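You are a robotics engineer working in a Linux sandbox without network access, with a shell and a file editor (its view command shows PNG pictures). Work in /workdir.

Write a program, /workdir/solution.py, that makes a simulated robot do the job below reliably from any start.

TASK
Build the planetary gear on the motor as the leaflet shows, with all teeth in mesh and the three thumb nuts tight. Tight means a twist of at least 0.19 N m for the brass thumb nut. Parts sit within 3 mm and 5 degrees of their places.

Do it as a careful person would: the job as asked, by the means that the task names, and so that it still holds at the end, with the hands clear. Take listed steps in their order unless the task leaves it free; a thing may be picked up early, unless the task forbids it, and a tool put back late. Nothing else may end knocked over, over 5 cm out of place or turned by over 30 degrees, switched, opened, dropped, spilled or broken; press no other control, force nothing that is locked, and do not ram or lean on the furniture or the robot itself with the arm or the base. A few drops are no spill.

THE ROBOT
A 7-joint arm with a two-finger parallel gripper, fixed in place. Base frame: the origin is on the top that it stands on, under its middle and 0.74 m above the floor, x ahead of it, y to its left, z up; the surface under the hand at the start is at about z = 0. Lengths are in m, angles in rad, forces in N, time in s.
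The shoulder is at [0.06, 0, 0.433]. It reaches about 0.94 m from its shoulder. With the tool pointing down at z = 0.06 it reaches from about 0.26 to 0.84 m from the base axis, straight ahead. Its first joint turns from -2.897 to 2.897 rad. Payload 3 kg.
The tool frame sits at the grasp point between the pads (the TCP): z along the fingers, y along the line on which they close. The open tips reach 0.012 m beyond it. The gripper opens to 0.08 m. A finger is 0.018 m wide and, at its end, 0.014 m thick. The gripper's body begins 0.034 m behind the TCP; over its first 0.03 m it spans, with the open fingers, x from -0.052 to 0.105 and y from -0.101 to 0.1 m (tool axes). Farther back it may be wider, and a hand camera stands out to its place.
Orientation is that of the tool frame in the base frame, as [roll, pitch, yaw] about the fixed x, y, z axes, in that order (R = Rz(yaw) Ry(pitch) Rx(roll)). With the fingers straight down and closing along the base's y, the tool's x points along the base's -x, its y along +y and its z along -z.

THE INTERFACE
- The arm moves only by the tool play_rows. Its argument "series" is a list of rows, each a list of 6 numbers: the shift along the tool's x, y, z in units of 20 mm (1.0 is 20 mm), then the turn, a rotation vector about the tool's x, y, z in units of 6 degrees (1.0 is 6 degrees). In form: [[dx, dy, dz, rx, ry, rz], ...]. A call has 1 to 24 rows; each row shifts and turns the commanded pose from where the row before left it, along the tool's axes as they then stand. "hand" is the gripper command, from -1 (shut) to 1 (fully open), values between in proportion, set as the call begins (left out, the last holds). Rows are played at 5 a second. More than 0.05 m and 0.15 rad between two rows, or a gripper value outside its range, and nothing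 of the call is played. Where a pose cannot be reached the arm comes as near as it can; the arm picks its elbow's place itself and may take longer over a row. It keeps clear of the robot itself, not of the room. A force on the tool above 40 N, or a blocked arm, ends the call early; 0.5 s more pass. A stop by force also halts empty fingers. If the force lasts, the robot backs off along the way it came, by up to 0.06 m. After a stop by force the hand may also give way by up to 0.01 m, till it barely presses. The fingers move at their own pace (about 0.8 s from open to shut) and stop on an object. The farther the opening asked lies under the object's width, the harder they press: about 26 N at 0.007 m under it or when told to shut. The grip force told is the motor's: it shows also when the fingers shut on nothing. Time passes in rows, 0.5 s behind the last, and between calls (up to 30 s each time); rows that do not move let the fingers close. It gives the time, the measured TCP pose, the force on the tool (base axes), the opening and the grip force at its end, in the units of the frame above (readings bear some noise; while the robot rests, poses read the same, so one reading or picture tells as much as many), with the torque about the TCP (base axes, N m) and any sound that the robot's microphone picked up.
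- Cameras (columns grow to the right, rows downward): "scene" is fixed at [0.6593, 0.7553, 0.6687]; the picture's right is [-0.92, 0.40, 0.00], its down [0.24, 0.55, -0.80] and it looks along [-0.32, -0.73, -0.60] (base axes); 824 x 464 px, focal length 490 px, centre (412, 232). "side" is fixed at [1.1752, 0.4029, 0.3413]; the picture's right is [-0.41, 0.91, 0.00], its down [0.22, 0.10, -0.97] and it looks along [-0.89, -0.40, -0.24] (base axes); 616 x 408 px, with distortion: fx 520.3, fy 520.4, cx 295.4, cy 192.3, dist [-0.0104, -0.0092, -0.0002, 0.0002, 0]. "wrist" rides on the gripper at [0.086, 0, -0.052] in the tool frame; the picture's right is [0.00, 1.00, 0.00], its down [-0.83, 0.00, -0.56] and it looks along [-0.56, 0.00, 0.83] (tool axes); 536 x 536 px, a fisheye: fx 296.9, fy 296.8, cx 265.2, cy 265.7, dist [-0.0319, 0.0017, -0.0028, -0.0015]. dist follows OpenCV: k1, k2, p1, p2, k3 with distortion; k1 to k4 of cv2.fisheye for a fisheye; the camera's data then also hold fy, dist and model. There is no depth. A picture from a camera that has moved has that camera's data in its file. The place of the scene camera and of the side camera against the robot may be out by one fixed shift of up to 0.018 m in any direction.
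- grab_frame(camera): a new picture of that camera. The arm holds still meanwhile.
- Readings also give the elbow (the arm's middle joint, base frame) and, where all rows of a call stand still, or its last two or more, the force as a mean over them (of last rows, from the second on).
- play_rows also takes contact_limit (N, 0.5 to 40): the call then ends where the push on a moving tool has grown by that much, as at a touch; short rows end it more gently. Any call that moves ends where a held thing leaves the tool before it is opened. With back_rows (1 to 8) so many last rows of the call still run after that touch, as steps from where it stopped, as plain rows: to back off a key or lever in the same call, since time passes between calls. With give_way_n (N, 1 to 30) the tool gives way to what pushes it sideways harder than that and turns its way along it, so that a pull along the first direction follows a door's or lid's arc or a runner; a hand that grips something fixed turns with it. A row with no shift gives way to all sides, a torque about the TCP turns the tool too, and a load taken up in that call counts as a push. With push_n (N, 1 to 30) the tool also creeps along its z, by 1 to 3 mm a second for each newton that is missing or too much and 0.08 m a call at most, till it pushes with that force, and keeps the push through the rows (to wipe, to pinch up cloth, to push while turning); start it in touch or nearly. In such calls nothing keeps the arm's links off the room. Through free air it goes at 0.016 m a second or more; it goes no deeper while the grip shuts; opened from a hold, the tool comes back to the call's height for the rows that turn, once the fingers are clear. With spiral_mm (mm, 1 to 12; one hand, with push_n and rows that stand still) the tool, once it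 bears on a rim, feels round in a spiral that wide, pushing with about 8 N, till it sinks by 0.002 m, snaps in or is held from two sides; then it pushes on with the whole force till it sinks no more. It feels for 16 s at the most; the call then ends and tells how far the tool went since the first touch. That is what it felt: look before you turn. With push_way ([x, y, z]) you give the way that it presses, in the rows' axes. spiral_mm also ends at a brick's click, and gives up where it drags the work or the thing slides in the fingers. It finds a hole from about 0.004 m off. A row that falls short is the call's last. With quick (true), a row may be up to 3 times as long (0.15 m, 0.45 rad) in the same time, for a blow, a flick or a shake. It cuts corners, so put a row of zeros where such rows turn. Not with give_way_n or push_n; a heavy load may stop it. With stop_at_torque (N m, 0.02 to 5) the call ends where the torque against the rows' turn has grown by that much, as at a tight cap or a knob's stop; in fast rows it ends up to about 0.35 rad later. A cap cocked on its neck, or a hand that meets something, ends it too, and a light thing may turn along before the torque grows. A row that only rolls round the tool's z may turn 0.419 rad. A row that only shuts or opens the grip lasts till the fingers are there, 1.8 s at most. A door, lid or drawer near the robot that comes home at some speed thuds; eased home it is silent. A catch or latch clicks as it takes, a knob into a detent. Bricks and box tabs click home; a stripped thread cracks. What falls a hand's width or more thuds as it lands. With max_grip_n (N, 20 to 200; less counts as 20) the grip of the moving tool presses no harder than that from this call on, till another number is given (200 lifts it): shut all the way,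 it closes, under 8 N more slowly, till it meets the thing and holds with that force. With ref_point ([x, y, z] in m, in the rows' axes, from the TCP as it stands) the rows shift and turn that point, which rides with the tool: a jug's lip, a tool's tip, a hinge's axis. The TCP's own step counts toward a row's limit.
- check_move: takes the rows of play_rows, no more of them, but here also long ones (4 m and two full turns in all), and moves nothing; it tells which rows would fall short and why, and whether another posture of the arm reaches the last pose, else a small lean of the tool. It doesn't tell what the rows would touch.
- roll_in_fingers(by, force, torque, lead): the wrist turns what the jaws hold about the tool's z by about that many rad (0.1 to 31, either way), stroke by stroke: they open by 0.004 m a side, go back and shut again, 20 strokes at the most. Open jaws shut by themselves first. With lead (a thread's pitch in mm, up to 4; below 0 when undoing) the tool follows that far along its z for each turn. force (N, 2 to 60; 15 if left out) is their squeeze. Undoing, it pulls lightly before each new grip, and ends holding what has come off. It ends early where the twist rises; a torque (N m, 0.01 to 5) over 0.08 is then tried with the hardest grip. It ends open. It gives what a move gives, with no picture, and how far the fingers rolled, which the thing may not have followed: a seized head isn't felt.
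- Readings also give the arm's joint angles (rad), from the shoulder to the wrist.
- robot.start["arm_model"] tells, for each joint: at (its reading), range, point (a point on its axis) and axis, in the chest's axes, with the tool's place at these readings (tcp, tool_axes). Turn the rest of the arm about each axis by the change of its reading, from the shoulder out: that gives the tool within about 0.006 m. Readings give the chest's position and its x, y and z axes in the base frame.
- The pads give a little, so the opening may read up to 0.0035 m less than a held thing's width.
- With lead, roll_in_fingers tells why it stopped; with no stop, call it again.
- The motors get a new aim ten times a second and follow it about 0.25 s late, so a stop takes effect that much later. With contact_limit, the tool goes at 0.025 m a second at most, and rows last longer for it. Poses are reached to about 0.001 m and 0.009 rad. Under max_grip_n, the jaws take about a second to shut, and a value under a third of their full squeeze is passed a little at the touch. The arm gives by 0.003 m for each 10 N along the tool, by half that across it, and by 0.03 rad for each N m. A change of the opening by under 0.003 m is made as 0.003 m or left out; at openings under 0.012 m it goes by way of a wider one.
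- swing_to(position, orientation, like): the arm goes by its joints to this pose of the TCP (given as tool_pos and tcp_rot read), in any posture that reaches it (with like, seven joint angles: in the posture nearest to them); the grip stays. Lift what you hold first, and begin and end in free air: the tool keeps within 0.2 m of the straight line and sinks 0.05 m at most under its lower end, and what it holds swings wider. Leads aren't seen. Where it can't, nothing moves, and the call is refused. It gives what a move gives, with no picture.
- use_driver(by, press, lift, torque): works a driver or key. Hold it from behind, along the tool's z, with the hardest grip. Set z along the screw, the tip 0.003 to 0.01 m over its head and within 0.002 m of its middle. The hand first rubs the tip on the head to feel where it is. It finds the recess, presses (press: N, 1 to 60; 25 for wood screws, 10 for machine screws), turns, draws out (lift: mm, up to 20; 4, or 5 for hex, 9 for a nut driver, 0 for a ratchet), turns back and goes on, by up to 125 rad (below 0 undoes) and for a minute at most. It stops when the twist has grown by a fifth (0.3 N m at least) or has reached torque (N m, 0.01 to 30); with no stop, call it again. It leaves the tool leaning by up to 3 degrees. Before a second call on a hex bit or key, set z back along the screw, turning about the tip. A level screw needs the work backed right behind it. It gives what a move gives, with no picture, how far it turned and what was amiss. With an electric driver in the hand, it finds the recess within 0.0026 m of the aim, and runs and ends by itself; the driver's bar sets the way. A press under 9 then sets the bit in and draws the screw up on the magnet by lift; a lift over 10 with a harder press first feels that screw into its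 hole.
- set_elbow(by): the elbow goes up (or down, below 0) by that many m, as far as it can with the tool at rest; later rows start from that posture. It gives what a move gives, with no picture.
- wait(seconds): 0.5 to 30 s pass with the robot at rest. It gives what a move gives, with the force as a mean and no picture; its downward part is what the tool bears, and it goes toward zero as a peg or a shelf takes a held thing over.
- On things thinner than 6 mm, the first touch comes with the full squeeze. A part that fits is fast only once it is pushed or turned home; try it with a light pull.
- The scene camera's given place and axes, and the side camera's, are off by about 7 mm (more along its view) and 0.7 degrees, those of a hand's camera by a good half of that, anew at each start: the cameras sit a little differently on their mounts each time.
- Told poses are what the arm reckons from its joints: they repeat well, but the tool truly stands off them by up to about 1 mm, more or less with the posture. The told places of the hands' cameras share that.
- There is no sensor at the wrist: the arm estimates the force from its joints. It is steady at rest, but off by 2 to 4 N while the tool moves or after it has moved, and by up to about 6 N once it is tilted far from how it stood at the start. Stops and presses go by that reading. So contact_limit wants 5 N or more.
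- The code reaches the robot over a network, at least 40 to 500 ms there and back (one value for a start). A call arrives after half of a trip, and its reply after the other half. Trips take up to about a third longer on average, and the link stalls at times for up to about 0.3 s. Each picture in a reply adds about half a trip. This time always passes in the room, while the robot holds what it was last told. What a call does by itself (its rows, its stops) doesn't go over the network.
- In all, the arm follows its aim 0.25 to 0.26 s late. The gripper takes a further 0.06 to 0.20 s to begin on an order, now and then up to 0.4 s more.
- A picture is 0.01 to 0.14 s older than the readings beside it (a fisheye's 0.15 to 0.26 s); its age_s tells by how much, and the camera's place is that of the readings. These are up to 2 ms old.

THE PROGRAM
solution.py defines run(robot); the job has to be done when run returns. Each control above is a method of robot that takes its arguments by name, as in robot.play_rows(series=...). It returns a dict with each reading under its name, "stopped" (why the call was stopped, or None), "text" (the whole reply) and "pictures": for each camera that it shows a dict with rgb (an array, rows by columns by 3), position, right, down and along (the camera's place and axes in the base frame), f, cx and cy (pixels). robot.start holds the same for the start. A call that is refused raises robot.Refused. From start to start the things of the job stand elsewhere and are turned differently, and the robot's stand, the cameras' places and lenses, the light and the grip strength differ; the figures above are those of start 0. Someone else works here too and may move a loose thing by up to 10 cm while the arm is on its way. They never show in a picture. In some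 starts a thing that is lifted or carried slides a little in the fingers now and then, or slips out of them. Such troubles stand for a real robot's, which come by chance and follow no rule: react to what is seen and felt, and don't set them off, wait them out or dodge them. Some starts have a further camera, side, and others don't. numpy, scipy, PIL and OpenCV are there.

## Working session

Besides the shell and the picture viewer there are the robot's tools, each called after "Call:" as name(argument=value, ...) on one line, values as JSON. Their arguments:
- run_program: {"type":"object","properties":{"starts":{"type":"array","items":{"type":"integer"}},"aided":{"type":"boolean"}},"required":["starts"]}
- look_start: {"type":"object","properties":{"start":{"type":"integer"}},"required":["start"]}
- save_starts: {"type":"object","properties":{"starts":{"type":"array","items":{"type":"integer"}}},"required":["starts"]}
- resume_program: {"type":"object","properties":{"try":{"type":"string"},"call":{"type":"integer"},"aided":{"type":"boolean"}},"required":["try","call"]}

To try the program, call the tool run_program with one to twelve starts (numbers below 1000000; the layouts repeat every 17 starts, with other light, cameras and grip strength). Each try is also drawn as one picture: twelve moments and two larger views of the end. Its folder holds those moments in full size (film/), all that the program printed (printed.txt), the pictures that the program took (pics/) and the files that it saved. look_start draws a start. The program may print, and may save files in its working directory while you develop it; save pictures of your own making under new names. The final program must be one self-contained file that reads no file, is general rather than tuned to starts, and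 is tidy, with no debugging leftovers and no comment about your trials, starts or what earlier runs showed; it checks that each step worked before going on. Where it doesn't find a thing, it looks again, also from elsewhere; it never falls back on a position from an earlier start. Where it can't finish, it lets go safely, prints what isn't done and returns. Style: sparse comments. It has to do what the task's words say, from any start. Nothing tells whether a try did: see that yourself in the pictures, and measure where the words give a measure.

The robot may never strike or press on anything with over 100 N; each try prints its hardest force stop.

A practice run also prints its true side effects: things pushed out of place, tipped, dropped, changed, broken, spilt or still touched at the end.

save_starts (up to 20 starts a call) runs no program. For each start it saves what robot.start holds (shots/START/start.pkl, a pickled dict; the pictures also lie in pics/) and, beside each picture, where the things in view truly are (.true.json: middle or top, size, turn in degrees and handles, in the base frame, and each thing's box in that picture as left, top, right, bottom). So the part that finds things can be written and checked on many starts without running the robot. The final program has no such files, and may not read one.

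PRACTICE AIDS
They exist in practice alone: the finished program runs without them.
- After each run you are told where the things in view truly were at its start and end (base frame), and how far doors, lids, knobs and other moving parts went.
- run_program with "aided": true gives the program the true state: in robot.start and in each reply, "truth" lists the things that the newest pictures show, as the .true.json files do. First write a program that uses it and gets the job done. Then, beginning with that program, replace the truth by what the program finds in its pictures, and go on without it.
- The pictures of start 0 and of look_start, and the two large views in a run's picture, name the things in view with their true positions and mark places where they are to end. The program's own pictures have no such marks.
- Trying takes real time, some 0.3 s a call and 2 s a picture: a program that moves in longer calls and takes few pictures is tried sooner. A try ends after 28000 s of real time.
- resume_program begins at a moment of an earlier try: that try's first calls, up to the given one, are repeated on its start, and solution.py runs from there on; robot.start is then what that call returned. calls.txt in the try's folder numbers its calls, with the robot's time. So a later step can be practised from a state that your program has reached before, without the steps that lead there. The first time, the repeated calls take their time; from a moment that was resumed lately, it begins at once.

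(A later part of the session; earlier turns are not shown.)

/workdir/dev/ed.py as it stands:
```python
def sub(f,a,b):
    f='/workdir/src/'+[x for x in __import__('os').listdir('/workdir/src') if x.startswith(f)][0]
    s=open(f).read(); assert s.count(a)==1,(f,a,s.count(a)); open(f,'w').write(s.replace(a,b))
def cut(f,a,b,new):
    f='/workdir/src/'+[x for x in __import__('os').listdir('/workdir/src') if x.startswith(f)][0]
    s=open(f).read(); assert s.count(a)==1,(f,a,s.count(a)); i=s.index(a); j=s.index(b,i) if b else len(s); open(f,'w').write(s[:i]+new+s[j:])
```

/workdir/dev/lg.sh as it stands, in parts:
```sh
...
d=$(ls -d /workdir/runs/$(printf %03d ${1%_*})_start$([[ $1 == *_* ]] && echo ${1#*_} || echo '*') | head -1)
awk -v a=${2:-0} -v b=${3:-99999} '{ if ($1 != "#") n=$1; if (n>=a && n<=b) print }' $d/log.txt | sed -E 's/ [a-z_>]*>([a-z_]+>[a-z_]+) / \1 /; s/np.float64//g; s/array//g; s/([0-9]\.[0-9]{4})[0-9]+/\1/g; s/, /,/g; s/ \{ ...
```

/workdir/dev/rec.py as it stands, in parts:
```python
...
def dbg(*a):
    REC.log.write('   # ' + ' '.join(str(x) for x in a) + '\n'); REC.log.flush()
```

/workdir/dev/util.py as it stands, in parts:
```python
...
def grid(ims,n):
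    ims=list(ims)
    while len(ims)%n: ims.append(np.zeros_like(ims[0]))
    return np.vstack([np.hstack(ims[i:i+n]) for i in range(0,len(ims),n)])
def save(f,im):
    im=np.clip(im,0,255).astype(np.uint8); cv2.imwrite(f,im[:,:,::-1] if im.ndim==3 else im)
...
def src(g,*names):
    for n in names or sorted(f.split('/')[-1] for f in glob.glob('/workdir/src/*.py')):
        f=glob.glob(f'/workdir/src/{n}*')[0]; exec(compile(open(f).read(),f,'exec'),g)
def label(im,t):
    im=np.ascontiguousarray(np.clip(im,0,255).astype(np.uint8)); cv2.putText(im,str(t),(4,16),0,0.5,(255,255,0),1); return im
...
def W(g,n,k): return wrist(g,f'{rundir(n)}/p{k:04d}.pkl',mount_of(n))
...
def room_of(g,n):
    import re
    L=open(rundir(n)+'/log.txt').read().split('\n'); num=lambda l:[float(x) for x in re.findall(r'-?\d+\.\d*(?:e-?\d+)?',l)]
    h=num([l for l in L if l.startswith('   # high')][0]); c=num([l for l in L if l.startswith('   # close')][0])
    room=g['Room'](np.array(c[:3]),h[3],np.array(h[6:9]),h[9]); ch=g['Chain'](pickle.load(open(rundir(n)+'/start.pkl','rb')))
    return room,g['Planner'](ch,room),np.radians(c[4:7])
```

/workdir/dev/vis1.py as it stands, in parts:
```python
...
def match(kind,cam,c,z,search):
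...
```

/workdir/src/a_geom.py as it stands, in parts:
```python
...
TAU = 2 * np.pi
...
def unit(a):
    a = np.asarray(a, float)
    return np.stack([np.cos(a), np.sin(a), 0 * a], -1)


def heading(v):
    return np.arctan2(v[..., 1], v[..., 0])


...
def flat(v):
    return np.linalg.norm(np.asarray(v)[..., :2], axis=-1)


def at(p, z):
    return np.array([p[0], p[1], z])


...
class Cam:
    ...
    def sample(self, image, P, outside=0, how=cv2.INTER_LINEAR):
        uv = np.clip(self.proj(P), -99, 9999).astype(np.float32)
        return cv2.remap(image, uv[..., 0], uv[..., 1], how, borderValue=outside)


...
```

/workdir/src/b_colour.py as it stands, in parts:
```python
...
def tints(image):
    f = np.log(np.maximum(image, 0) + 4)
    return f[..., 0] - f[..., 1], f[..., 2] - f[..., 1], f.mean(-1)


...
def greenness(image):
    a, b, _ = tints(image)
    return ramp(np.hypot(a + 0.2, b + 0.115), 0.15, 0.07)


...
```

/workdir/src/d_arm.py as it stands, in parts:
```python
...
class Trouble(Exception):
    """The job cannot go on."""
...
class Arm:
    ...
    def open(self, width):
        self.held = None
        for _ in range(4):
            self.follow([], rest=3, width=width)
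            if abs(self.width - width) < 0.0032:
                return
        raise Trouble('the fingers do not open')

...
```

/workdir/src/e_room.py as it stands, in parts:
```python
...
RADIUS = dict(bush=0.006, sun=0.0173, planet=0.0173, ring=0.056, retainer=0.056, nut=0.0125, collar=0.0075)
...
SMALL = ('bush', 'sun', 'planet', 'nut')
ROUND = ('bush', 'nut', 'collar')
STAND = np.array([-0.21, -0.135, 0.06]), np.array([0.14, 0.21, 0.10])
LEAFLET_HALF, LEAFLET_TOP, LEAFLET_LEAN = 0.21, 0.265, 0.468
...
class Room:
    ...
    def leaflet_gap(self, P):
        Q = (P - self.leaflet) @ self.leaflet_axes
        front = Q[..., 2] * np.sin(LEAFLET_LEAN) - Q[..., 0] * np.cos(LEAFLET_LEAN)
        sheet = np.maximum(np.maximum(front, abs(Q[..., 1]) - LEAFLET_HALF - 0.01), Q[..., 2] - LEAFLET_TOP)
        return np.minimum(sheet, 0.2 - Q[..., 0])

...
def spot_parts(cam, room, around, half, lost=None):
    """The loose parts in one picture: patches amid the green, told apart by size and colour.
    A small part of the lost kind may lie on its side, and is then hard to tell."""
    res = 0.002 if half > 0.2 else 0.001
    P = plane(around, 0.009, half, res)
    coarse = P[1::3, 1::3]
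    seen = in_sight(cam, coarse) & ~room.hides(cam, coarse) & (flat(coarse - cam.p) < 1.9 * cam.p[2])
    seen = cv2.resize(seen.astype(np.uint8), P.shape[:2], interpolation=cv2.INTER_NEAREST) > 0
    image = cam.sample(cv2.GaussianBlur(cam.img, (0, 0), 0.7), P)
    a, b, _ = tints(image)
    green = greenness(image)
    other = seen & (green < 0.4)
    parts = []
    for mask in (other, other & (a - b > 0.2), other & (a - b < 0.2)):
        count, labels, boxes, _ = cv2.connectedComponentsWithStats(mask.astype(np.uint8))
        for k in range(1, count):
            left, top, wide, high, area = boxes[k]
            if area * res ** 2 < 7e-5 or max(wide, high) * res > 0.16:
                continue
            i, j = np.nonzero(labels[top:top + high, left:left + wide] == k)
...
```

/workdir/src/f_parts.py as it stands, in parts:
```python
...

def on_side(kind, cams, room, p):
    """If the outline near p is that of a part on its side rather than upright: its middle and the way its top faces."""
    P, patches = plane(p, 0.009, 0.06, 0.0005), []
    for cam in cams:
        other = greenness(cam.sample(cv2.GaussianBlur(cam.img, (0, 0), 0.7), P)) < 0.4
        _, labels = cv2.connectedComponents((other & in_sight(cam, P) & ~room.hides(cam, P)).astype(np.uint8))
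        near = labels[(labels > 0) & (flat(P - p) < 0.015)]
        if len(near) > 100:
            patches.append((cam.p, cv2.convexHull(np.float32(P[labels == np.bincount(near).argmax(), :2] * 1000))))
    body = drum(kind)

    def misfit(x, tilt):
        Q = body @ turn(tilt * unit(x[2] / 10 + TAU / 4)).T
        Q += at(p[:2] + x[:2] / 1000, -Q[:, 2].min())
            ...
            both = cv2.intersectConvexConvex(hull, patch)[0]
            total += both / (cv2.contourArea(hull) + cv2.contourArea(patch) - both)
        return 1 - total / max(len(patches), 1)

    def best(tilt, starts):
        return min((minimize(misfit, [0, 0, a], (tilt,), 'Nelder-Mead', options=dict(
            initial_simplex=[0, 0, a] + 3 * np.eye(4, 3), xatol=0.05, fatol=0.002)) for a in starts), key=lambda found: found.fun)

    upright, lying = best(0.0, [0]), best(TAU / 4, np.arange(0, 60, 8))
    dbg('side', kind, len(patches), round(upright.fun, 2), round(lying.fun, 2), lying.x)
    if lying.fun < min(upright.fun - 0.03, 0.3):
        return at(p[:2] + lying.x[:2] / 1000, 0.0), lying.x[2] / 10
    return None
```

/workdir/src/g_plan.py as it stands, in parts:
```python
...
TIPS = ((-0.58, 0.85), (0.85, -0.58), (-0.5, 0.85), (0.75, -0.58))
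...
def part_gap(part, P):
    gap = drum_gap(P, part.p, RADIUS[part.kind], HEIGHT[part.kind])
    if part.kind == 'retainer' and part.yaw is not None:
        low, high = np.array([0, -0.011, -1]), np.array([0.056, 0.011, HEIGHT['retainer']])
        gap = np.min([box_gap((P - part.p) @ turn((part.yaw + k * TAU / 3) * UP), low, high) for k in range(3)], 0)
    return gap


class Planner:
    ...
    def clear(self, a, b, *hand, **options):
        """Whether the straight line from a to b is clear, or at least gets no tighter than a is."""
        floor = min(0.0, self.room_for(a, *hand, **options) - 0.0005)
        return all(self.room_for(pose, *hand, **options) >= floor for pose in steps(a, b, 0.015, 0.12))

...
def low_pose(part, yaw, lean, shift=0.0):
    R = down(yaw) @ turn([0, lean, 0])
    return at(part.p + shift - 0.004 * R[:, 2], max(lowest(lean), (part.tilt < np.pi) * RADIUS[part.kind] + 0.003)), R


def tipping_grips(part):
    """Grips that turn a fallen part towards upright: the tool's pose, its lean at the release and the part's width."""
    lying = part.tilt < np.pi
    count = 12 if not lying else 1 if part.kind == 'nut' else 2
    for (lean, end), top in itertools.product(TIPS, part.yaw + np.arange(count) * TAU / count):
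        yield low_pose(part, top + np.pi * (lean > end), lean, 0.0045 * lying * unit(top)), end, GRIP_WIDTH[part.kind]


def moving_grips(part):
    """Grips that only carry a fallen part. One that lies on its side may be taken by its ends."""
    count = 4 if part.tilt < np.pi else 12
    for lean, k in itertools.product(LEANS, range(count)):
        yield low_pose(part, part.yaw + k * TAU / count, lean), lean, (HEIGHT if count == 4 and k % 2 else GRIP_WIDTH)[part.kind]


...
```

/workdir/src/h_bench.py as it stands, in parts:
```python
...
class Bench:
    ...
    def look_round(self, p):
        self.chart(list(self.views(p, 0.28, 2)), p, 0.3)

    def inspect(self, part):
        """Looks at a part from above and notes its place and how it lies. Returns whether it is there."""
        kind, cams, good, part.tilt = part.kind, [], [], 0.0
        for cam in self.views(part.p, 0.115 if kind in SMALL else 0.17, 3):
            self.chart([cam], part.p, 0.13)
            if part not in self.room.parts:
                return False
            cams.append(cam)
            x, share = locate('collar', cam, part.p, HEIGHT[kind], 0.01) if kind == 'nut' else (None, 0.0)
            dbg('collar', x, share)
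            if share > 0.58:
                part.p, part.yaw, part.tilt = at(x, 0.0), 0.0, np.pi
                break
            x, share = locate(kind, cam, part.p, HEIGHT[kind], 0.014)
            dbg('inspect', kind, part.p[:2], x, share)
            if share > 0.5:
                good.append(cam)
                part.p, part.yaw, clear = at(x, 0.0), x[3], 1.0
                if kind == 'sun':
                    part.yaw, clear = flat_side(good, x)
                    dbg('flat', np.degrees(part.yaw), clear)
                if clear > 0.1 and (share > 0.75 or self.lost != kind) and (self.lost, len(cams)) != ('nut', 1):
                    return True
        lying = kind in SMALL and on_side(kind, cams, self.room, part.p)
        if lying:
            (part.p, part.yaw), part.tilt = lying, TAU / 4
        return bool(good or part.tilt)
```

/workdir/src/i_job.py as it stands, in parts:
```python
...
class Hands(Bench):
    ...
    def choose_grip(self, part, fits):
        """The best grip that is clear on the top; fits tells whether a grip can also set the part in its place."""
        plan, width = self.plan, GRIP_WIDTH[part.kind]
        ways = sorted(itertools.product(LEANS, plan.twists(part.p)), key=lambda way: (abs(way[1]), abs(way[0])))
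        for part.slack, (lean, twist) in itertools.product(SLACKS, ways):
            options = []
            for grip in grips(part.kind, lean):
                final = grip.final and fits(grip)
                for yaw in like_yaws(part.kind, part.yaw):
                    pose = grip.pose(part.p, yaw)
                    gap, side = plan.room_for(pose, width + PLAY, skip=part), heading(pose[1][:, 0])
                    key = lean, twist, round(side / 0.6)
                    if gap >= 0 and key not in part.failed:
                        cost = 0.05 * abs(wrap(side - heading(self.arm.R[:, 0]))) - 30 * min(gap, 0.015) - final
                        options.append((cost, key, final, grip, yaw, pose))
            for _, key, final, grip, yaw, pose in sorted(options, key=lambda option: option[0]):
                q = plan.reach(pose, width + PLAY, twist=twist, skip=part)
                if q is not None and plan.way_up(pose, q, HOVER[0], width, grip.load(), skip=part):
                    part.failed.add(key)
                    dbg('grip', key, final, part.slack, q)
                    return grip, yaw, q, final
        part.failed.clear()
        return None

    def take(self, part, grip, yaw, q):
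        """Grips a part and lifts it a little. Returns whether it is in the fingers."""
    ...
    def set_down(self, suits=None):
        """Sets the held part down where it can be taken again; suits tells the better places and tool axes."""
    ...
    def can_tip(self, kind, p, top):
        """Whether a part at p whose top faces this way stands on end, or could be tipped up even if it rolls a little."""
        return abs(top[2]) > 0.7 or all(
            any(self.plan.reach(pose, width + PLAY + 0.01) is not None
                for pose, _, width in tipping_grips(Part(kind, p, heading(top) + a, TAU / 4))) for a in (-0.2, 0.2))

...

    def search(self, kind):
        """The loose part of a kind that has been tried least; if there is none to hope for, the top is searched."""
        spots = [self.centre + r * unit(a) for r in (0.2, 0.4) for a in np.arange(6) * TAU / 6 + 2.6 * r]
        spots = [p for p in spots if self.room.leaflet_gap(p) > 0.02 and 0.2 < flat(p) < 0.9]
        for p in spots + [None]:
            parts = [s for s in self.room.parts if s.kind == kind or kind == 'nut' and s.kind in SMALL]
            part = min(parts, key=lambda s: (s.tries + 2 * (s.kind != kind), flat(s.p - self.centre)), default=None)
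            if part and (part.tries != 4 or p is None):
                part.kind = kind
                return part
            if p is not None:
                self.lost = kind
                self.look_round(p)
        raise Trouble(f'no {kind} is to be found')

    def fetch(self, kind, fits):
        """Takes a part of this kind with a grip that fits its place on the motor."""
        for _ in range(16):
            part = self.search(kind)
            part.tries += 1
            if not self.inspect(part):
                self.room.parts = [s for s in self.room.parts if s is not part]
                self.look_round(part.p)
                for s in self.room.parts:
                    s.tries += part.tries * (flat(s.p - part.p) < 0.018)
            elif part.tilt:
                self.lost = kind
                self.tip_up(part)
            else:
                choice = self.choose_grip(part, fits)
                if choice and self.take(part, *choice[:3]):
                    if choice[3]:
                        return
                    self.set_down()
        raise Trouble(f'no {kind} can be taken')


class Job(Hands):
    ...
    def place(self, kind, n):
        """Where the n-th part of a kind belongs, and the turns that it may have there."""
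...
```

```bash
cd /workdir; grep -h -B12 '# side' runs/032_start264/log.txt | cut -c1-200 | head -60; grep -c '# side' runs/0{28,30,31,32}*/log.txt; grep -n "BASE\b" src/c_motor.py | head; sed -n 1,30p src/b_edges.py
```

```text
67 t114.4 play_ fetch>inspect>views>view>travel>rise n5 {} p[440.7, -209.9, 170.4] r[3.141, 0.002, 2.637] F[0.7, 0.1, -1.5] T[-0.02, 0.07, -0.1] w0.023 g0.1  
68 t117.1 swing fetch>inspect>views>view>travel>cross>swing n0 {} p[364.3, -232.9, 169.8] r[-3.138, 0.004, 1.065] F[2.4, -0.2, -1.1] T[-0.09, 0.28, -0.03] w0.023 g0.1  
69 t118.8 play_ fetch>inspect>views>view>travel n6 {} p[364.0, -232.6, 62.5] r[-3.138, 0.002, 1.067] F[0.46, -0.74, -0.34] T[0.09, 0.02, 0.12] w0.023 g0.0  
70 PIC fetch>inspect>views>view>look
   # collar None 0.0
   # inspect bush [ 0.3914 -0.1829] [ 0.3987 -0.1798  0.019   0.      0.     -0.    ] 0.4146341463414634
71 t120.9 play_ fetch>inspect>views>view>travel>rise n5 {} p[363.4, -232.4, 170.5] r[-3.14, 0.004, 1.067] F[0.9, 0.0, -1.3] T[-0.11, 0.07, -0.04] w0.023 g0.1  
72 t126.2 swing fetch>inspect>views>view>travel>cross>swing n0 {} p[390.6, -125.7, 170.0] r[3.14, -0.005, -1.553] F[0.5, -1.3, -0.4] T[0.09, -0.08, -0.02] w0.023 g0.1  
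73 t128.0 play_ fetch>inspect>views>view>travel n6 {} p[390.1, -125.7, 62.5] r[3.14, -0.003, -1.553] F[0.15, -0.39, -1.02] T[-0.13, -0.05, 0.06] w0.023 g0.0  
74 PIC fetch>inspect>views>view>look
   # collar None 0.0
   # inspect bush [ 0.3914 -0.1829] [ 0.3862 -0.1861  0.019  -0.     -0.     -0.    ] 0.3780487804878049
   # side bush 3 0.44 0.05 [ 0.3501  0.2121 -0.6698]
--
90 t158.8 play_ fetch>inspect>views>view>travel>rise n5 {} p[448.0, -234.1, 169.8] r[3.138, -0.002, 2.606] F[0.5, -0.7, -1.2] T[-0.09, -0.1, 0.0] w0.0308 g0.1  
91 t161.3 swing fetch>inspect>views>view>travel>cross>swing n0 {} p[430.2, -156.4, 170.3] r[-3.138, 0.0, -2.114] F[1.1, -1.2, -0.6] T[0.04, 0.03, -0.04] w0.0308 g0.1  
92 t163.1 play_ fetch>inspect>views>view>travel n6 {} p[429.7, -155.5, 62.8] r[-3.138, 0.0, -2.115] F[0.17, -0.85, -1.01] T[-0.05, -0.09, 0.05] w0.0308 g0.1  
93 PIC fetch>inspect>views>view>look
   # collar None 0.0
   # inspect bush [ 0.4003 -0.2048] [ 0.3987 -0.2118  0.019   0.     -0.     -0.    ] 0.34146341463414637
94 t165.0 play_ fetch>inspect>views>view>travel>rise n5 {} p[429.4, -155.5, 170.1] r[-3.138, 0.002, -2.117] F[1.0, 0.6, -1.0] T[0.04, 0.03, 0.08] w0.0308 g0.1  
95 t169.6 swing fetch>inspect>views>view>travel>cross>swing n0 {} p[371.5, -253.6, 169.7] r[3.138, 0.002, 1.026] F[1.0, -1.0, -0.9] T[0.05, 0.08, 0.15] w0.0308 g0.0  
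96 t171.3 play_ fetch>inspect>views>view>travel n6 {} p[370.7, -253.0, 62.7] r[3.138, 0.002, 1.026] F[0.6, -0.33, -0.56] T[-0.03, 0.08, -0.05] w0.0308 g0.0  
97 PIC fetch>inspect>views>view>look
   # collar None 0.0
   # inspect bush [ 0.4003 -0.2048] [ 0.4023 -0.1967  0.019   0.      0.     -0.    ] 0.4268292682926829
   # side bush 3 0.43 0.06 [ 0.2564 -0.0637 17.9419]
--
   # slipped [ 0.369  -0.1953]
146 t258.4 play_ look_round>views>view>travel n8 {} p[381.7, -202.3, 228.3] r[-3.141, -0.002, 2.578] F[-0.6, -1.1, -1.8] T[0.04, -0.12, -0.02] w0.0357 g0.0  
147 PIC look_round>views>view>look
148 t261.5 swing look_round>views>view>travel>cross>swing n0 {} p[377.2, -182.9, 227.7] r[3.141, -0.002, -2.133] F[-0.4, -1.7, -0.5] T[0.01, -0.02, 0.02] w0.0357 g0.1  
149 t262.2 play_ look_round>views>view>travel n1 {} p[377.1, -183.0, 227.6] r[3.141, -0.002, -2.136] F[-0.45, -1.72, -0.47] T[0.01, -0.02, 0.02] w0.0357 g0.1  
150 PIC look_round>views>view>look
   # new nut [ 0.3098 -0.1467] 25
   # new planet [ 0.6009 -0.1406] 12
151 t266.3 swing fetch>inspect>views>view>travel>cross>swing n0 {} p[338.3, -196.2, 170.2] r[-3.14, 0.0, 2.089] F[1.3, -0.9, -0.1] T[0.03, 0.16, 0.07] w0.0357 g0.1  
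152 t268.0 play_ fetch>inspect>views>view>travel n6 {} p[337.8, -196.0, 62.7] r[3.142, 0.0, 2.087] F[0.14, -0.64, 0.26] T[0.01, -0.08, 0.06] w0.0357 g0.0  
153 PIC fetch>inspect>views>view>look
   # collar [ 0.31   -0.1467  0.014   0.     -0.      0.    ] 0.7127659574468085
   # side nut 1 0.04 0.17 [-1.2417  3.0593 50.5314]
--
174 t314.9 play_ fetch>inspect>views>view>travel>rise n5 {} p[401.8, -324.4, 170.2] r[-3.138, 0.0, 2.382] F[0.4, -0.7, -1.8] T[0.2, 0.04, 0.1] w0.0359 g0.1  
175 t317.6 swing fetch>inspect>views>view>travel>cross>swing n0 {} p[399.5, -244.1, 170.2] r[3.14, 0.0, -2.33] F[0.1, -0.6, -0.3] T[-0.05, -0.15, -0.18] w0.0359 g0.1  
176 t319.3 play_ fetch>inspect>views>view>travel n6 {} p[399.2, -243.5, 62.7] r[3.138, 0.0, -2.332] F[0.56, -1.03, 0.35] T[0.05, -0.06, -0.02] w0.0359 g0.0  
177 PIC fetch>inspect>views>view>look
   # collar [ 0.3692 -0.2811  0.014   0.     -0.     -0.    ] 0.32978723404255317
   # inspect nut [ 0.3603 -0.2848] [ 0.3641 -0.2801  0.014   0.     -0.      0.    ] 0.36231884057971014
178 t321.4 play_ fetch>inspect>views>view>travel>rise n5 {} p[399.1, -242.9, 169.8] r[3.14, 0.0, -2.332] F[0.1, -0.8, 0.2] T[-0.02, -0.03, -0.05] w0.0359 g0.0  
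179 t326.0 swing fetch>inspect>views>view>travel>cross>swing n0 {} p[321.0, -325.8, 169.6] r[3.14, 0.003, 0.81] F[0.3, -1.0, -0.5] T[0.02, 0.07, 0.02] w0.0359 g0.2  
180 t327.8 play_ fetch>inspect>views>view>travel n6 {} p[320.9, -326.0, 63.1] r[3.14, 0.002, 0.812] F[0.12, -0.44, -0.61] T[-0.05, -0.13, 0.14] w0.0359 g0.0  
181 PIC fetch>inspect>views>view>look
   # collar [ 0.3619 -0.2847  0.014   0.      0.     -0.    ] 0.4787234042553192
   # inspect nut [ 0.3603 -0.2848] [ 0.3641 -0.28    0.014   0.      0.      0.    ] 0.4420289855072464
   # side nut 3 0.24 0.06 [1.7495 2.7242 8.0199]
--
287 t503.4 play_ fetch>inspect>views>view>travel>rise n5 {} p[324.9, -163.7, 170.4] r[3.142, 0.003, 1.701] F[0.3, -0.5, -1.5] T[-0.01, 0.04, -0.16] w0.0228 g0.0  
288 t506.7 swing fetch>inspect>views>view>travel>cross>swing n0 {} p[382.8, -126.3, 169.9] r[3.14, -0.004, -2.49] F[0.0, -0.4, -0.2] T[0.04, -0.01, 0.12] w0.0228 g0.1  
289 t508.6 play_ fetch>inspect>views>view>travel n7 {} p[323.1, -103.0, 62.6] r[3.14, -0.005, -2.492] F[1.25, -0.42, 0.47] T[-0.08, 0.15, 0.03] w0.0228 g0.0  
290 PIC fetch>inspect>views>view>look
runs/028_start238/log.txt:0
runs/028_start239/log.txt:0
runs/028_start240/log.txt:0
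runs/028_start241/log.txt:0
runs/028_start242/log.txt:0
runs/028_start245/log.txt:0
runs/028_start246/log.txt:0
runs/028_start247/log.txt:0
runs/028_start248/log.txt:0
runs/028_start250/log.txt:0
runs/028_start251/log.txt:0
runs/028_start252/log.txt:0
runs/030_start1003/log.txt:0
runs/031_start255/log.txt:36
runs/031_start258/log.txt:6
runs/031_start259/log.txt:34
runs/031_start262/log.txt:49
runs/031_start264/log.txt:19
runs/031_start267/log.txt:34
runs/031_start269/log.txt:22
runs/031_start270/log.txt:34
runs/032_start255/log.txt:2
runs/032_start259/log.txt:6
runs/032_start262/log.txt:9
runs/032_start264/log.txt:10
runs/032_start267/log.txt:13
runs/032_start270/log.txt:10
3:DECK, DISC, BASE, BASE_TOP = 0.072, 0.05966, 0.0748, 0.0072
24:        out = np.maximum(abs(k @ unit(yaw)), abs(k @ unit(yaw + TAU / 4))) - BASE
49:        facing = (cam.p - centre) @ unit(side) > BASE
50:        line = centre + BASE * unit(side) + np.outer(np.linspace(-0.066, 0.066, 24), unit(side + TAU / 4))


def edges(cam, image, P, T, reach, rising=False):
    """Seeks an edge across each model point: its pixel, the normal there and its strength."""
    uv = cam.proj(P)
    t = cam.proj(P + T * 1e-4) - uv
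    t /= flat(t)[:, None] + 1e-12
    n = np.c_[-t[:, 1], t[:, 0]]
    s = np.arange(-reach - 1.25, reach + 1.26, 0.25)
    profile = 0
    for k in (-0.8, 0, 0.8):
        g = (uv[:, None] + n[:, None] * s[None, :, None] + t[:, None] * k).astype(np.float32)
        profile = profile + cv2.remap(image, g[..., 0], g[..., 1], cv2.INTER_CUBIC) / 3
    slope, s = profile[:, 6:] - profile[:, :-6], s[3:-3]
    if not rising:
        slope = np.linalg.norm(slope, axis=2)
    peak = (slope[:, 1:-1] >= slope[:, 2:]) & (slope[:, 1:-1] > slope[:, :-2])
    score = np.where(peak, slope[:, 1:-1] * np.exp(-0.5 * (s[1:-1] / reach) ** 2), -1)
    i, j = np.arange(len(P)), np.argmax(score, 1) + 1
    a, b, c = slope[i, j - 1], slope[i, j], slope[i, j + 1]
    offset = s[j] + 0.25 * np.clip(0.5 * (a - c) / (a - 2 * b + c - 1e-9), -1, 1)
    return uv + n * offset[:, None], n, np.where(score.max(1) > 0, b, 0)


def crosses(A, B, low, high):
    """Whether the segments from A to B pass through a box."""
    t0, t1 = (np.array(low) - A) / (B - A + 1e-12), (np.array(high) - A) / (B - A + 1e-12)
    return np.maximum(np.minimum(t0, t1).max(-1), 0) < np.minimum(np.maximum(t0, t1).min(-1), 1)
```

```bash
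cd /workdir; cp -r src /tmp/src_ctx7; cat > /tmp/e.py <<'E'
from ed import *
sub('f_','''        other = greenness(cam.sample(cv2.GaussianBlur(cam.img, (0, 0), 0.7), P)) < 0.4
''','''        image = cam.sample(cv2.GaussianBlur(cam.img, (0, 0), 0.7), P)
        a, b, _ = tints(image)
        other = (greenness(image) < 0.4) & ((a - b > 0.2) | (not warm))
''')
sub('f_','def on_side(kind, cams, room, p):','def on_side(kind, cams, room, p, warm):')
E
cd dev; PYTHONPATH=. python3 /tmp/e.py; cat > t14.py <<'E'
from util import *
import re
g=globals(); out=[]; dbg=lambda *a: out.append(a); src(g)
for d in sorted(glob.glob('/workdir/runs/032_*')):
    n='32_'+d.split('start')[1]; room,plan,pins=room_of(g,n); ks=[]; p=None
    for l in open(d+'/log.txt'):
        if ' PIC fetch>inspect' in l: ks.append(int(l.split()[0]))
        elif re.match(r'\d+ ',l) and 'inspect' not in l: ks=[]
        m=re.match(r'   # inspect (\w+) \[([^\]]*)\]',l)
        if m: p=np.r_[np.array(m[2].split(),float),0]
        if l.startswith('   # side'):
            kind=l.split()[2]; k=int(l.split()[3])
            if kind!='planet' and k==3:
                cams=[W(g,n,i) for i in ks[-3:]]; out.clear()
                on_side(kind,cams,room,p,False); on_side(kind,cams,room,p,True)
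                print(n,ks[-3:],l.strip()[7:25],'|',*[(o[3],o[4],round(np.degrees(o[5][2]/10)%360)) for o in out])
            ks=[]
E
time python3 t14.py | sed 's/np.float64//g'
```

```text
32_255 [69, 73, 77] bush 3 0.43 0.06 [ | ((0.43), (0.06), 325) ((0.42), (0.05), 145)
32_255 [93, 97, 101] bush 3 0.42 0.07 [ | ((0.42), (0.07), 195) ((0.42), (0.06), 195)
32_259 [66, 70, 74] bush 3 0.45 0.06 [ | ((0.45), (0.06), 46) ((0.44), (0.05), 225)
32_259 [91, 95, 99] bush 3 0.35 0.06 [ | ((0.35), (0.07), 85) ((0.34), (0.07), 85)
32_259 [278, 282, 286] bush 3 0.43 0.06 [ | ((0.43), (0.06), 280) ((0.42), (0.05), 100)
32_259 [366, 370, 374] nut 3 0.24 0.06 [  | ((0.24), (0.06), 66) ((0.26), (0.06), 66)
32_259 [392, 396, 400] nut 3 0.27 0.05 [- | ((0.27), (0.06), 336) ((0.29), (0.05), 337)
32_262 [70, 74, 78] bush 3 0.4 0.06 [  | ((0.4), (0.07), 238) ((0.4), (0.05), 58)
32_262 [101, 105, 109] bush 3 0.36 0.06 [ | ((0.36), (0.05), 276) ((0.35), (0.06), 96)
32_262 [187, 191, 195] nut 3 0.24 0.06 [- | ((0.24), (0.06), 89) ((0.26), (0.06), 89)
32_262 [302, 306, 310] bush 3 0.42 0.05 [ | ((0.42), (0.06), 329) ((0.41), (0.05), 149)
32_262 [329, 333, 337] bush 3 0.43 0.05 [ | ((0.43), (0.05), 178) ((0.42), (0.05), 177)
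32_262 [414, 418, 422] nut 3 0.25 0.07 [1 | ((0.25), (0.07), 72) ((0.27), (0.07), 74)
32_264 [66, 70, 74] bush 3 0.44 0.05 [ | ((0.44), (0.05), 356) ((0.44), (0.05), 175)
32_264 [89, 93, 97] bush 3 0.43 0.06 [ | ((0.43), (0.05), 103) ((0.43), (0.06), 283)
32_264 [173, 177, 181] nut 3 0.24 0.06 [1 | ((0.24), (0.06), 46) ((0.26), (0.05), 46)
32_264 [286, 290, 294] bush 3 0.6 0.44 [- | ((0.71), (0.6), 172) ((0.49), (0.07), 173)
32_264 [316, 320, 324] bush 3 0.64 0.48 [ | ((0.71), (0.59), 338) ((0.46), (0.07), 338)
32_264 [343, 347, 351] bush 3 0.65 0.48 [ | ((0.71), (0.59), 338) ((0.47), (0.06), 338)
32_264 [425, 429, 433] bush 3 0.65 0.48 [ | ((0.85), (0.83), 319) ((0.46), (0.07), 338)
32_264 [564, 568, 572] nut 3 0.24 0.06 [4 | ((0.24), (0.07), 54) ((0.26), (0.07), 53)
32_267 [69, 73, 77] bush 3 0.41 0.06 [ | ((0.4), (0.06), 7) ((0.39), (0.05), 187)
32_267 [96, 100, 104] bush 3 0.11 0.39 [ | ((0.11), (0.38), 125) ((0.13), (0.41), 305)
32_267 [279, 283, 287] bush 3 0.82 0.79 [ | ((0.82), (0.79), 127) ((0.82), (0.78), 307)
32_267 [320, 324, 328] bush 3 0.4 0.07 [- | ((0.4), (0.07), 89) ((0.39), (0.04), 89)
32_267 [345, 349, 353] bush 3 0.43 0.05 [ | ((0.43), (0.05), 4) ((0.42), (0.05), 5)
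32_267 [423, 427, 431] nut 3 0.56 0.44 [- | ((0.56), (0.44), 295) ((0.59), (0.47), 297)
32_267 [441, 445, 449] nut 3 0.56 0.44 [- | ((0.56), (0.44), 296) ((0.59), (0.47), 297)
32_267 [459, 463, 467] nut 3 0.56 0.44 [  | ((0.56), (0.44), 296) ((0.59), (0.47), 297)
32_267 [477, 481, 485] nut 3 0.86 0.87 [3 | ((0.86), (0.88), 353) ((1.0), (1.0), 0)
32_267 [495, 499, 503] nut 3 0.56 0.43 [- | ((0.56), (0.43), 297) ((0.59), (0.47), 297)
32_267 [538, 542, 546] nut 3 0.81 0.83 [- | ((0.81), (0.83), 214) ((1.0), (1.0), 0)
32_267 [556, 560, 564] nut 3 0.24 0.06 [- | ((0.24), (0.06), 109) ((0.26), (0.06), 109)
32_270 [66, 70, 74] bush 3 0.43 0.07 [ | ((0.43), (0.07), 13) ((0.42), (0.05), 193)
32_270 [78, 82, 86] bush 3 0.43 0.07 [ | ((0.43), (0.07), 13) ((0.43), (0.05), 13)
32_270 [90, 94, 98] bush 3 0.43 0.08 [ | ((0.43), (0.08), 12) ((0.42), (0.06), 13)
32_270 [102, 106, 110] bush 3 0.43 0.07 [ | ((0.43), (0.07), 13) ((0.43), (0.05), 193)
32_270 [325, 329, 333] bush 3 0.46 0.06 [ | ((0.46), (0.05), 293) ((0.46), (0.05), 114)
32_270 [352, 356, 360] bush 3 0.42 0.06 [ | ((0.42), (0.06), 14) ((0.41), (0.05), 14)
32_270 [464, 468, 472] sun 3 0.14 0.22 [  | ((0.14), (0.22), 325) ((0.13), (0.22), 329)
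32_270 [481, 485, 489] sun 3 0.14 0.22 [  | ((0.14), (0.22), 329) ((0.13), (0.22), 332)
32_270 [498, 502, 506] sun 3 0.14 0.22 [  | ((0.14), (0.22), 332) ((0.14), (0.22), 153)
32_270 [520, 524, 528] sun 3 0.14 0.22 [  | ((0.14), (0.22), 330) ((0.13), (0.22), 153)
real	1m44.467s
user	1m43.796s
sys	0m1.445s
```

```bash
cd /workdir/dev; cat > /tmp/v.py <<'E'
from util import *
g=globals(); dbg=lambda *a: None; src(g)
ims=[]
for n,ks in (('32_267',(423,427,431)),('32_270',(464,468,472)),('32_270',(78,82,86))):
    for k in ks:
        cam=W(g,n,k); ims.append(label(cv2.resize(cam.rgb[60:400,100:440],None,fx=1.2,fy=1.2),f'{n} {k}'))
save('/tmp/m.png',grid(ims,3))
E
PYTHONPATH=. python3 /tmp/v.py; grep '#' ../runs/032_start270/log.txt | sed -n '/===== sun/,$p' | cut -c1-170 | head -50
```

```text
   # ===== sun 5
   # collar None 0.0
   # inspect sun [0.5266 0.5612] [ 0.5256  0.5586  0.018   0.0092  0.     -0.    ] 1.0
   # flat 180.52684758711518 0.1965149246054949
   # grip (0, 0, -2) True 0.0 [ 0.8724  1.2168  0.      1.2135 -0.      0.7111 -1.2313]
   # before [0.5252 0.5588 0.018  0.0091 0.     0.    ] 1.0
   # gripped [0.5251 0.5591 0.018  3.1502 0.     0.    ] 0.9 0.0335
   # slipped [0.5426 0.1087]
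   # new sun [0.4914 0.185 ] 10
   # collar None 0.0
   # inspect sun [0.4914 0.185 ] [0.4916 0.1833 0.018  0.037  0.     0.    ] 0.2904761904761905
   # collar None 0.0
   # inspect sun [0.4914 0.185 ] [0.4912 0.1808 0.018  0.077  0.     0.    ] 0.2571428571428571
   # collar None 0.0
   # inspect sun [0.4914 0.185 ] [0.4896 0.1837 0.018  0.0874 0.     0.    ] 0.580952380952381
   # flat 65.00771081217724 0.1621772485574715
   # side sun 3 0.14 0.22 [ 1.1759 -0.7213 -5.4949]
   # grip (-0.5, 0, -2) False 0.0 [ 0.3183  0.7808  0.      2.1444  0.957   0.5962 -2.7671]
   # before [ 0.4914  0.1859  0.018   0.4293 -0.      0.    ] 0.2714285714285714
   # collar None 0.0
   # inspect sun [0.4896 0.1837] [0.4921 0.1834 0.018  0.0331 0.     0.    ] 0.2523809523809524
   # collar None 0.0
   # inspect sun [0.4896 0.1837] [0.4911 0.1809 0.018  0.0714 0.     0.    ] 0.28095238095238095
   # collar None 0.0
   # inspect sun [0.4896 0.1837] [0.4898 0.1837 0.018  0.0855 0.     0.    ] 0.6
   # flat 64.90014713858152 0.14675472988764393
   # side sun 3 0.14 0.22 [ 0.925  -0.5953 57.5073]
   # grip (-0.58, 0, -2) False 0.0 [ 0.2833  0.7971  0.      2.1149  0.9631  0.6846 -2.794 ]
   # before [ 0.4923  0.1843  0.018   0.44   -0.     -0.    ] 0.319047619047619
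   # collar None 0.0
   # inspect sun [0.4898 0.1837] [0.4919 0.1835 0.018  0.0322 0.     0.    ] 0.28095238095238095
   # collar None 0.0
   # inspect sun [0.4898 0.1837] [0.4914 0.1819 0.018  0.0761 0.     0.    ] 0.20952380952380953
   # collar None 0.0
   # inspect sun [0.4898 0.1837] [0.4898 0.1836 0.018  0.0852 0.     0.    ] 0.580952380952381
   # flat 64.88303349460394 0.1685311000294344
   # side sun 3 0.14 0.22 [ 0.7357 -0.4291 57.72  ]
   # grip (0.75, 0, 4) False 0.0 [0.2124 0.8458 0.     2.0423 0.962  0.8732 0.3064]
   # before [0.4913 0.1819 0.018  0.0708 0.     0.    ] 0.3523809523809524
   # gripped [0.4918 0.1821 0.018  1.1121 0.     0.    ] 0.2663316582914573 0.0333
   # collar None 0.0
   # inspect sun [0.4898 0.1836] [0.4925 0.1836 0.018  0.0356 0.     0.    ] 0.26666666666666666
   # collar None 0.0
   # inspect sun [0.4898 0.1836] [0.4922 0.1818 0.018  0.0799 0.     0.    ] 0.20476190476190476
   # collar None 0.0
   # inspect sun [0.4898 0.1836] [0.4901 0.1841 0.018  0.0813 0.     0.    ] 0.5952380952380952
   # flat 64.65666503635627 0.17907128200240863
   # side sun 3 0.14 0.22 [ 1.0856 -0.8219 57.457 ]
   # grip (0.85, 0, 4) False 0.0 [0.1746 0.8826 0.     1.9935 0.9624 0.9828 0.2904]
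   # before [0.4916 0.1826 0.018  0.0773 0.     0.    ] 0.4142857142857143Traceback (most recent call last):
  File "/tmp/v.py", line 1, in <module>
    from util import *
  File "/workdir/dev/util.py", line 1, in <module>
    import sys,pickle,json,glob,numpy as np,cv2
ModuleNotFoundError: No module named 'cv2'
```

View /tmp/m.png

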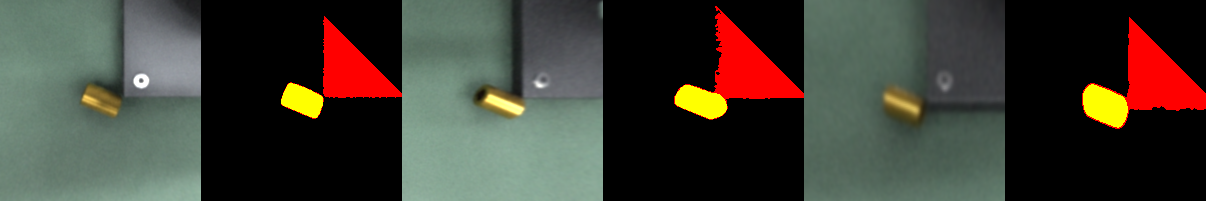

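```bash
cd /workdir/dev; PYTHONPATH=.:$PYTHONPATH python3 /tmp/v.py
```

```text
(no output)
```

View /tmp/m.png

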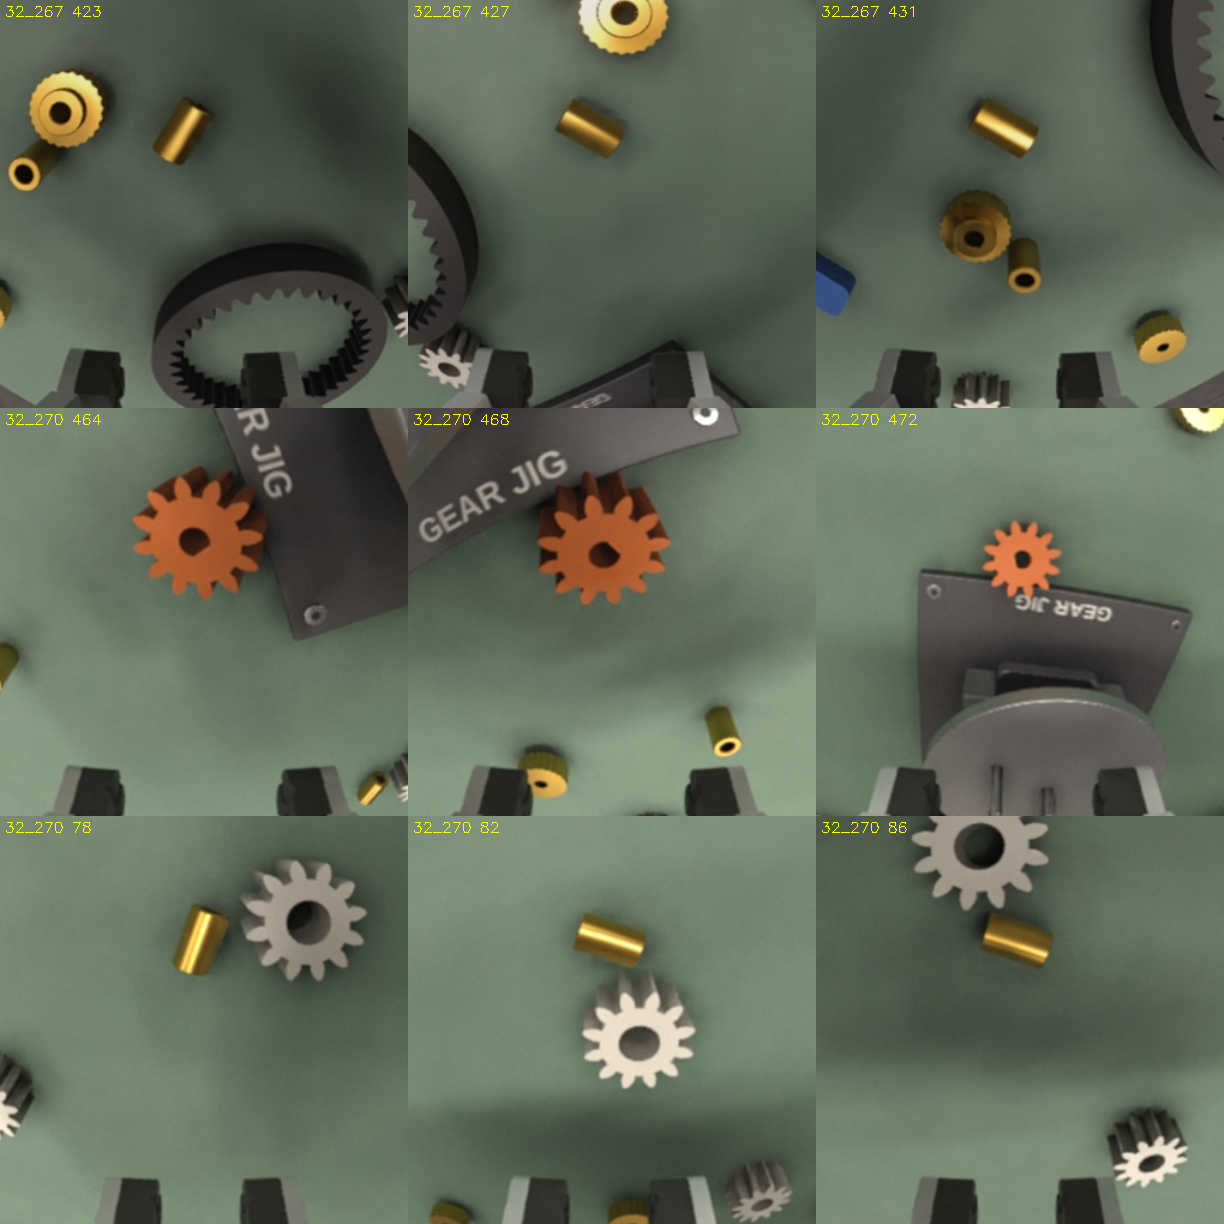

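```bash
cd /workdir/dev; cat > /tmp/e.py <<'E'
from ed import *
sub('f_','''def on_side(kind, cams, room, p, warm):
    """If the outline near p is that of a part on its side rather than upright: its middle and the way its top faces."""''',
'''def by_outline(kind, cams, room, p):
    """From the outline of a small part near p: its middle, the way its top faces and its tilt; or None."""''')
sub('f_','((a - b > 0.2) | (not warm))',"((a - b > 0.2) != (kind == 'planet'))")
sub('f_','''        return at(p[:2] + lying.x[:2] / 1000, 0.0), lying.x[2] / 10
    return None''','''        return at(p[:2] + lying.x[:2] / 1000, 0.0), lying.x[2] / 10, LYING
    return (at(p[:2] + upright.x[:2] / 1000, 0.0), 0.0, ASKEW) if upright.fun < 0.28 else None''')
sub('f_','best(TAU / 4, np.arange(0, 60, 8))','best(LYING, np.arange(0, 60, 8))')
sub('e_',"STAND = np.array","ASKEW, LYING, OVERTURNED = 0.05, TAU / 4, TAU / 2\nSTAND = np.array")
sub('g_','(part.tilt < np.pi) * RADIUS[part.kind] + 0.003)), R','(part.tilt != OVERTURNED) * RADIUS[part.kind] + 0.003)), R')
sub('g_','''    lying = part.tilt < np.pi
    count = 12 if not lying else 1 if part.kind == 'nut' else 2
    for (lean, end), top in itertools.product(TIPS, part.yaw + np.arange(count) * TAU / count):''',
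'''    lying = part.tilt == LYING
    count = {ASKEW: 0, LYING: 1 if part.kind == 'nut' else 2, OVERTURNED: 12}[part.tilt]
    for (lean, end), top in itertools.product(TIPS, part.yaw + np.linspace(0, TAU, count, endpoint=False)):''')
sub('g_','count = 4 if part.tilt < np.pi else 12','count = 4 if part.tilt == LYING else 12')
sub('h_','at(x, 0.0), 0.0, np.pi','at(x, 0.0), 0.0, OVERTURNED')
sub('h_','''        lying = kind in SMALL and on_side(kind, cams, self.room, part.p)
        if lying:
            (part.p, part.yaw), part.tilt = lying, TAU / 4
''','''        found = kind in SMALL and by_outline(kind, cams, self.room, part.p)
        if found and (found[2] == LYING or not part.tilt and (not good or part.tries % 3 == 0)):
            part.p, part.yaw, part.tilt = found
''')
sub('i_','heading(top) + a, TAU / 4)','heading(top) + a, LYING)')
sub('i_','''            part.failed.clear()
            return
        part.failed.add(key)''','''            part.failed.clear()
            self.make_room(part)
            return
        part.failed.add(key)''')
cut('i_','    def search(self, kind):','    def fetch(','''    def shift(self, part, away):
        """Carries a part off from a place. Returns whether it did."""
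        part.tries += 1
        choice = self.inspect(part) and not part.tilt and self.choose_grip(part, lambda grip: False)
        dbg('shift', part.kind, part.p[:2], bool(choice))
        if not (choice and self.take(part, *choice[:3])):
            return False
        self.set_down(lambda place, axes: flat(place - away) > 0.15)
        return True

    def make_room(self, part):
        """Moves a neighbour away from a part that cannot be gripped."""
        near = [s for s in self.room.parts if s is not part and part_gap(s, part.p) < 0.06]
        any(self.shift(s, part.p) for s in sorted(near, key=lambda s: part_gap(s, part.p)))

    def hiding_places(self):
        """Places all round the motor, and then those of the other parts, each moved away first."""
        for r, a in itertools.product((0.2, 0.4), np.arange(6) * TAU / 6):
            p = self.centre + r * unit(a + 2.6 * r)
            if self.room.leaflet_gap(p) > 0.02 and 0.2 < flat(p) < 0.9:
                yield p
        for part in sorted(self.room.parts, key=lambda s: flat(s.p - self.missed)):
            if self.shift(part, part.p):
                yield part.p

    def search(self, kind):
        """The loose part of a kind that has been tried least; if there is none to hope for, the top is searched."""
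        places = self.hiding_places()
        while True:
            parts = [s for s in self.room.parts if s.kind == kind or kind == 'nut' and s.kind in SMALL]
            part = min(parts, key=lambda s: (s.tries + 2 * (s.kind != kind), flat(s.p - self.centre)), default=None)
            p = None if part and part.tries != 4 else next(places, None)
            if p is None:
                break
            self.lost = kind
            self.look_round(p)
        if part is None:
            raise Trouble(f'no {kind} is to be found')
        part.kind = kind
        return part

''')
sub('i_','''                choice = self.choose_grip(part, fits)
                if choice and self.take(part, *choice[:3]):''','''                choice = self.choose_grip(part, fits)
                if not choice:
                    self.make_room(part)
                elif self.take(part, *choice[:3]):''')
E
PYTHONPATH=.:$PYTHONPATH python3 /tmp/e.py; grep -n "missed\|look_round(" ../src/*.py
```

```text
../src/h_bench.py:190:    def look_round(self, p):
../src/i_job.py:188:        for part in sorted(self.room.parts, key=lambda s: flat(s.p - self.missed)):
../src/i_job.py:202:            self.look_round(p)
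../src/i_job.py:215:                self.look_round(part.p)
../src/i_job.py:470:                self.look_round(at(slip.args[0], 0.0))
```

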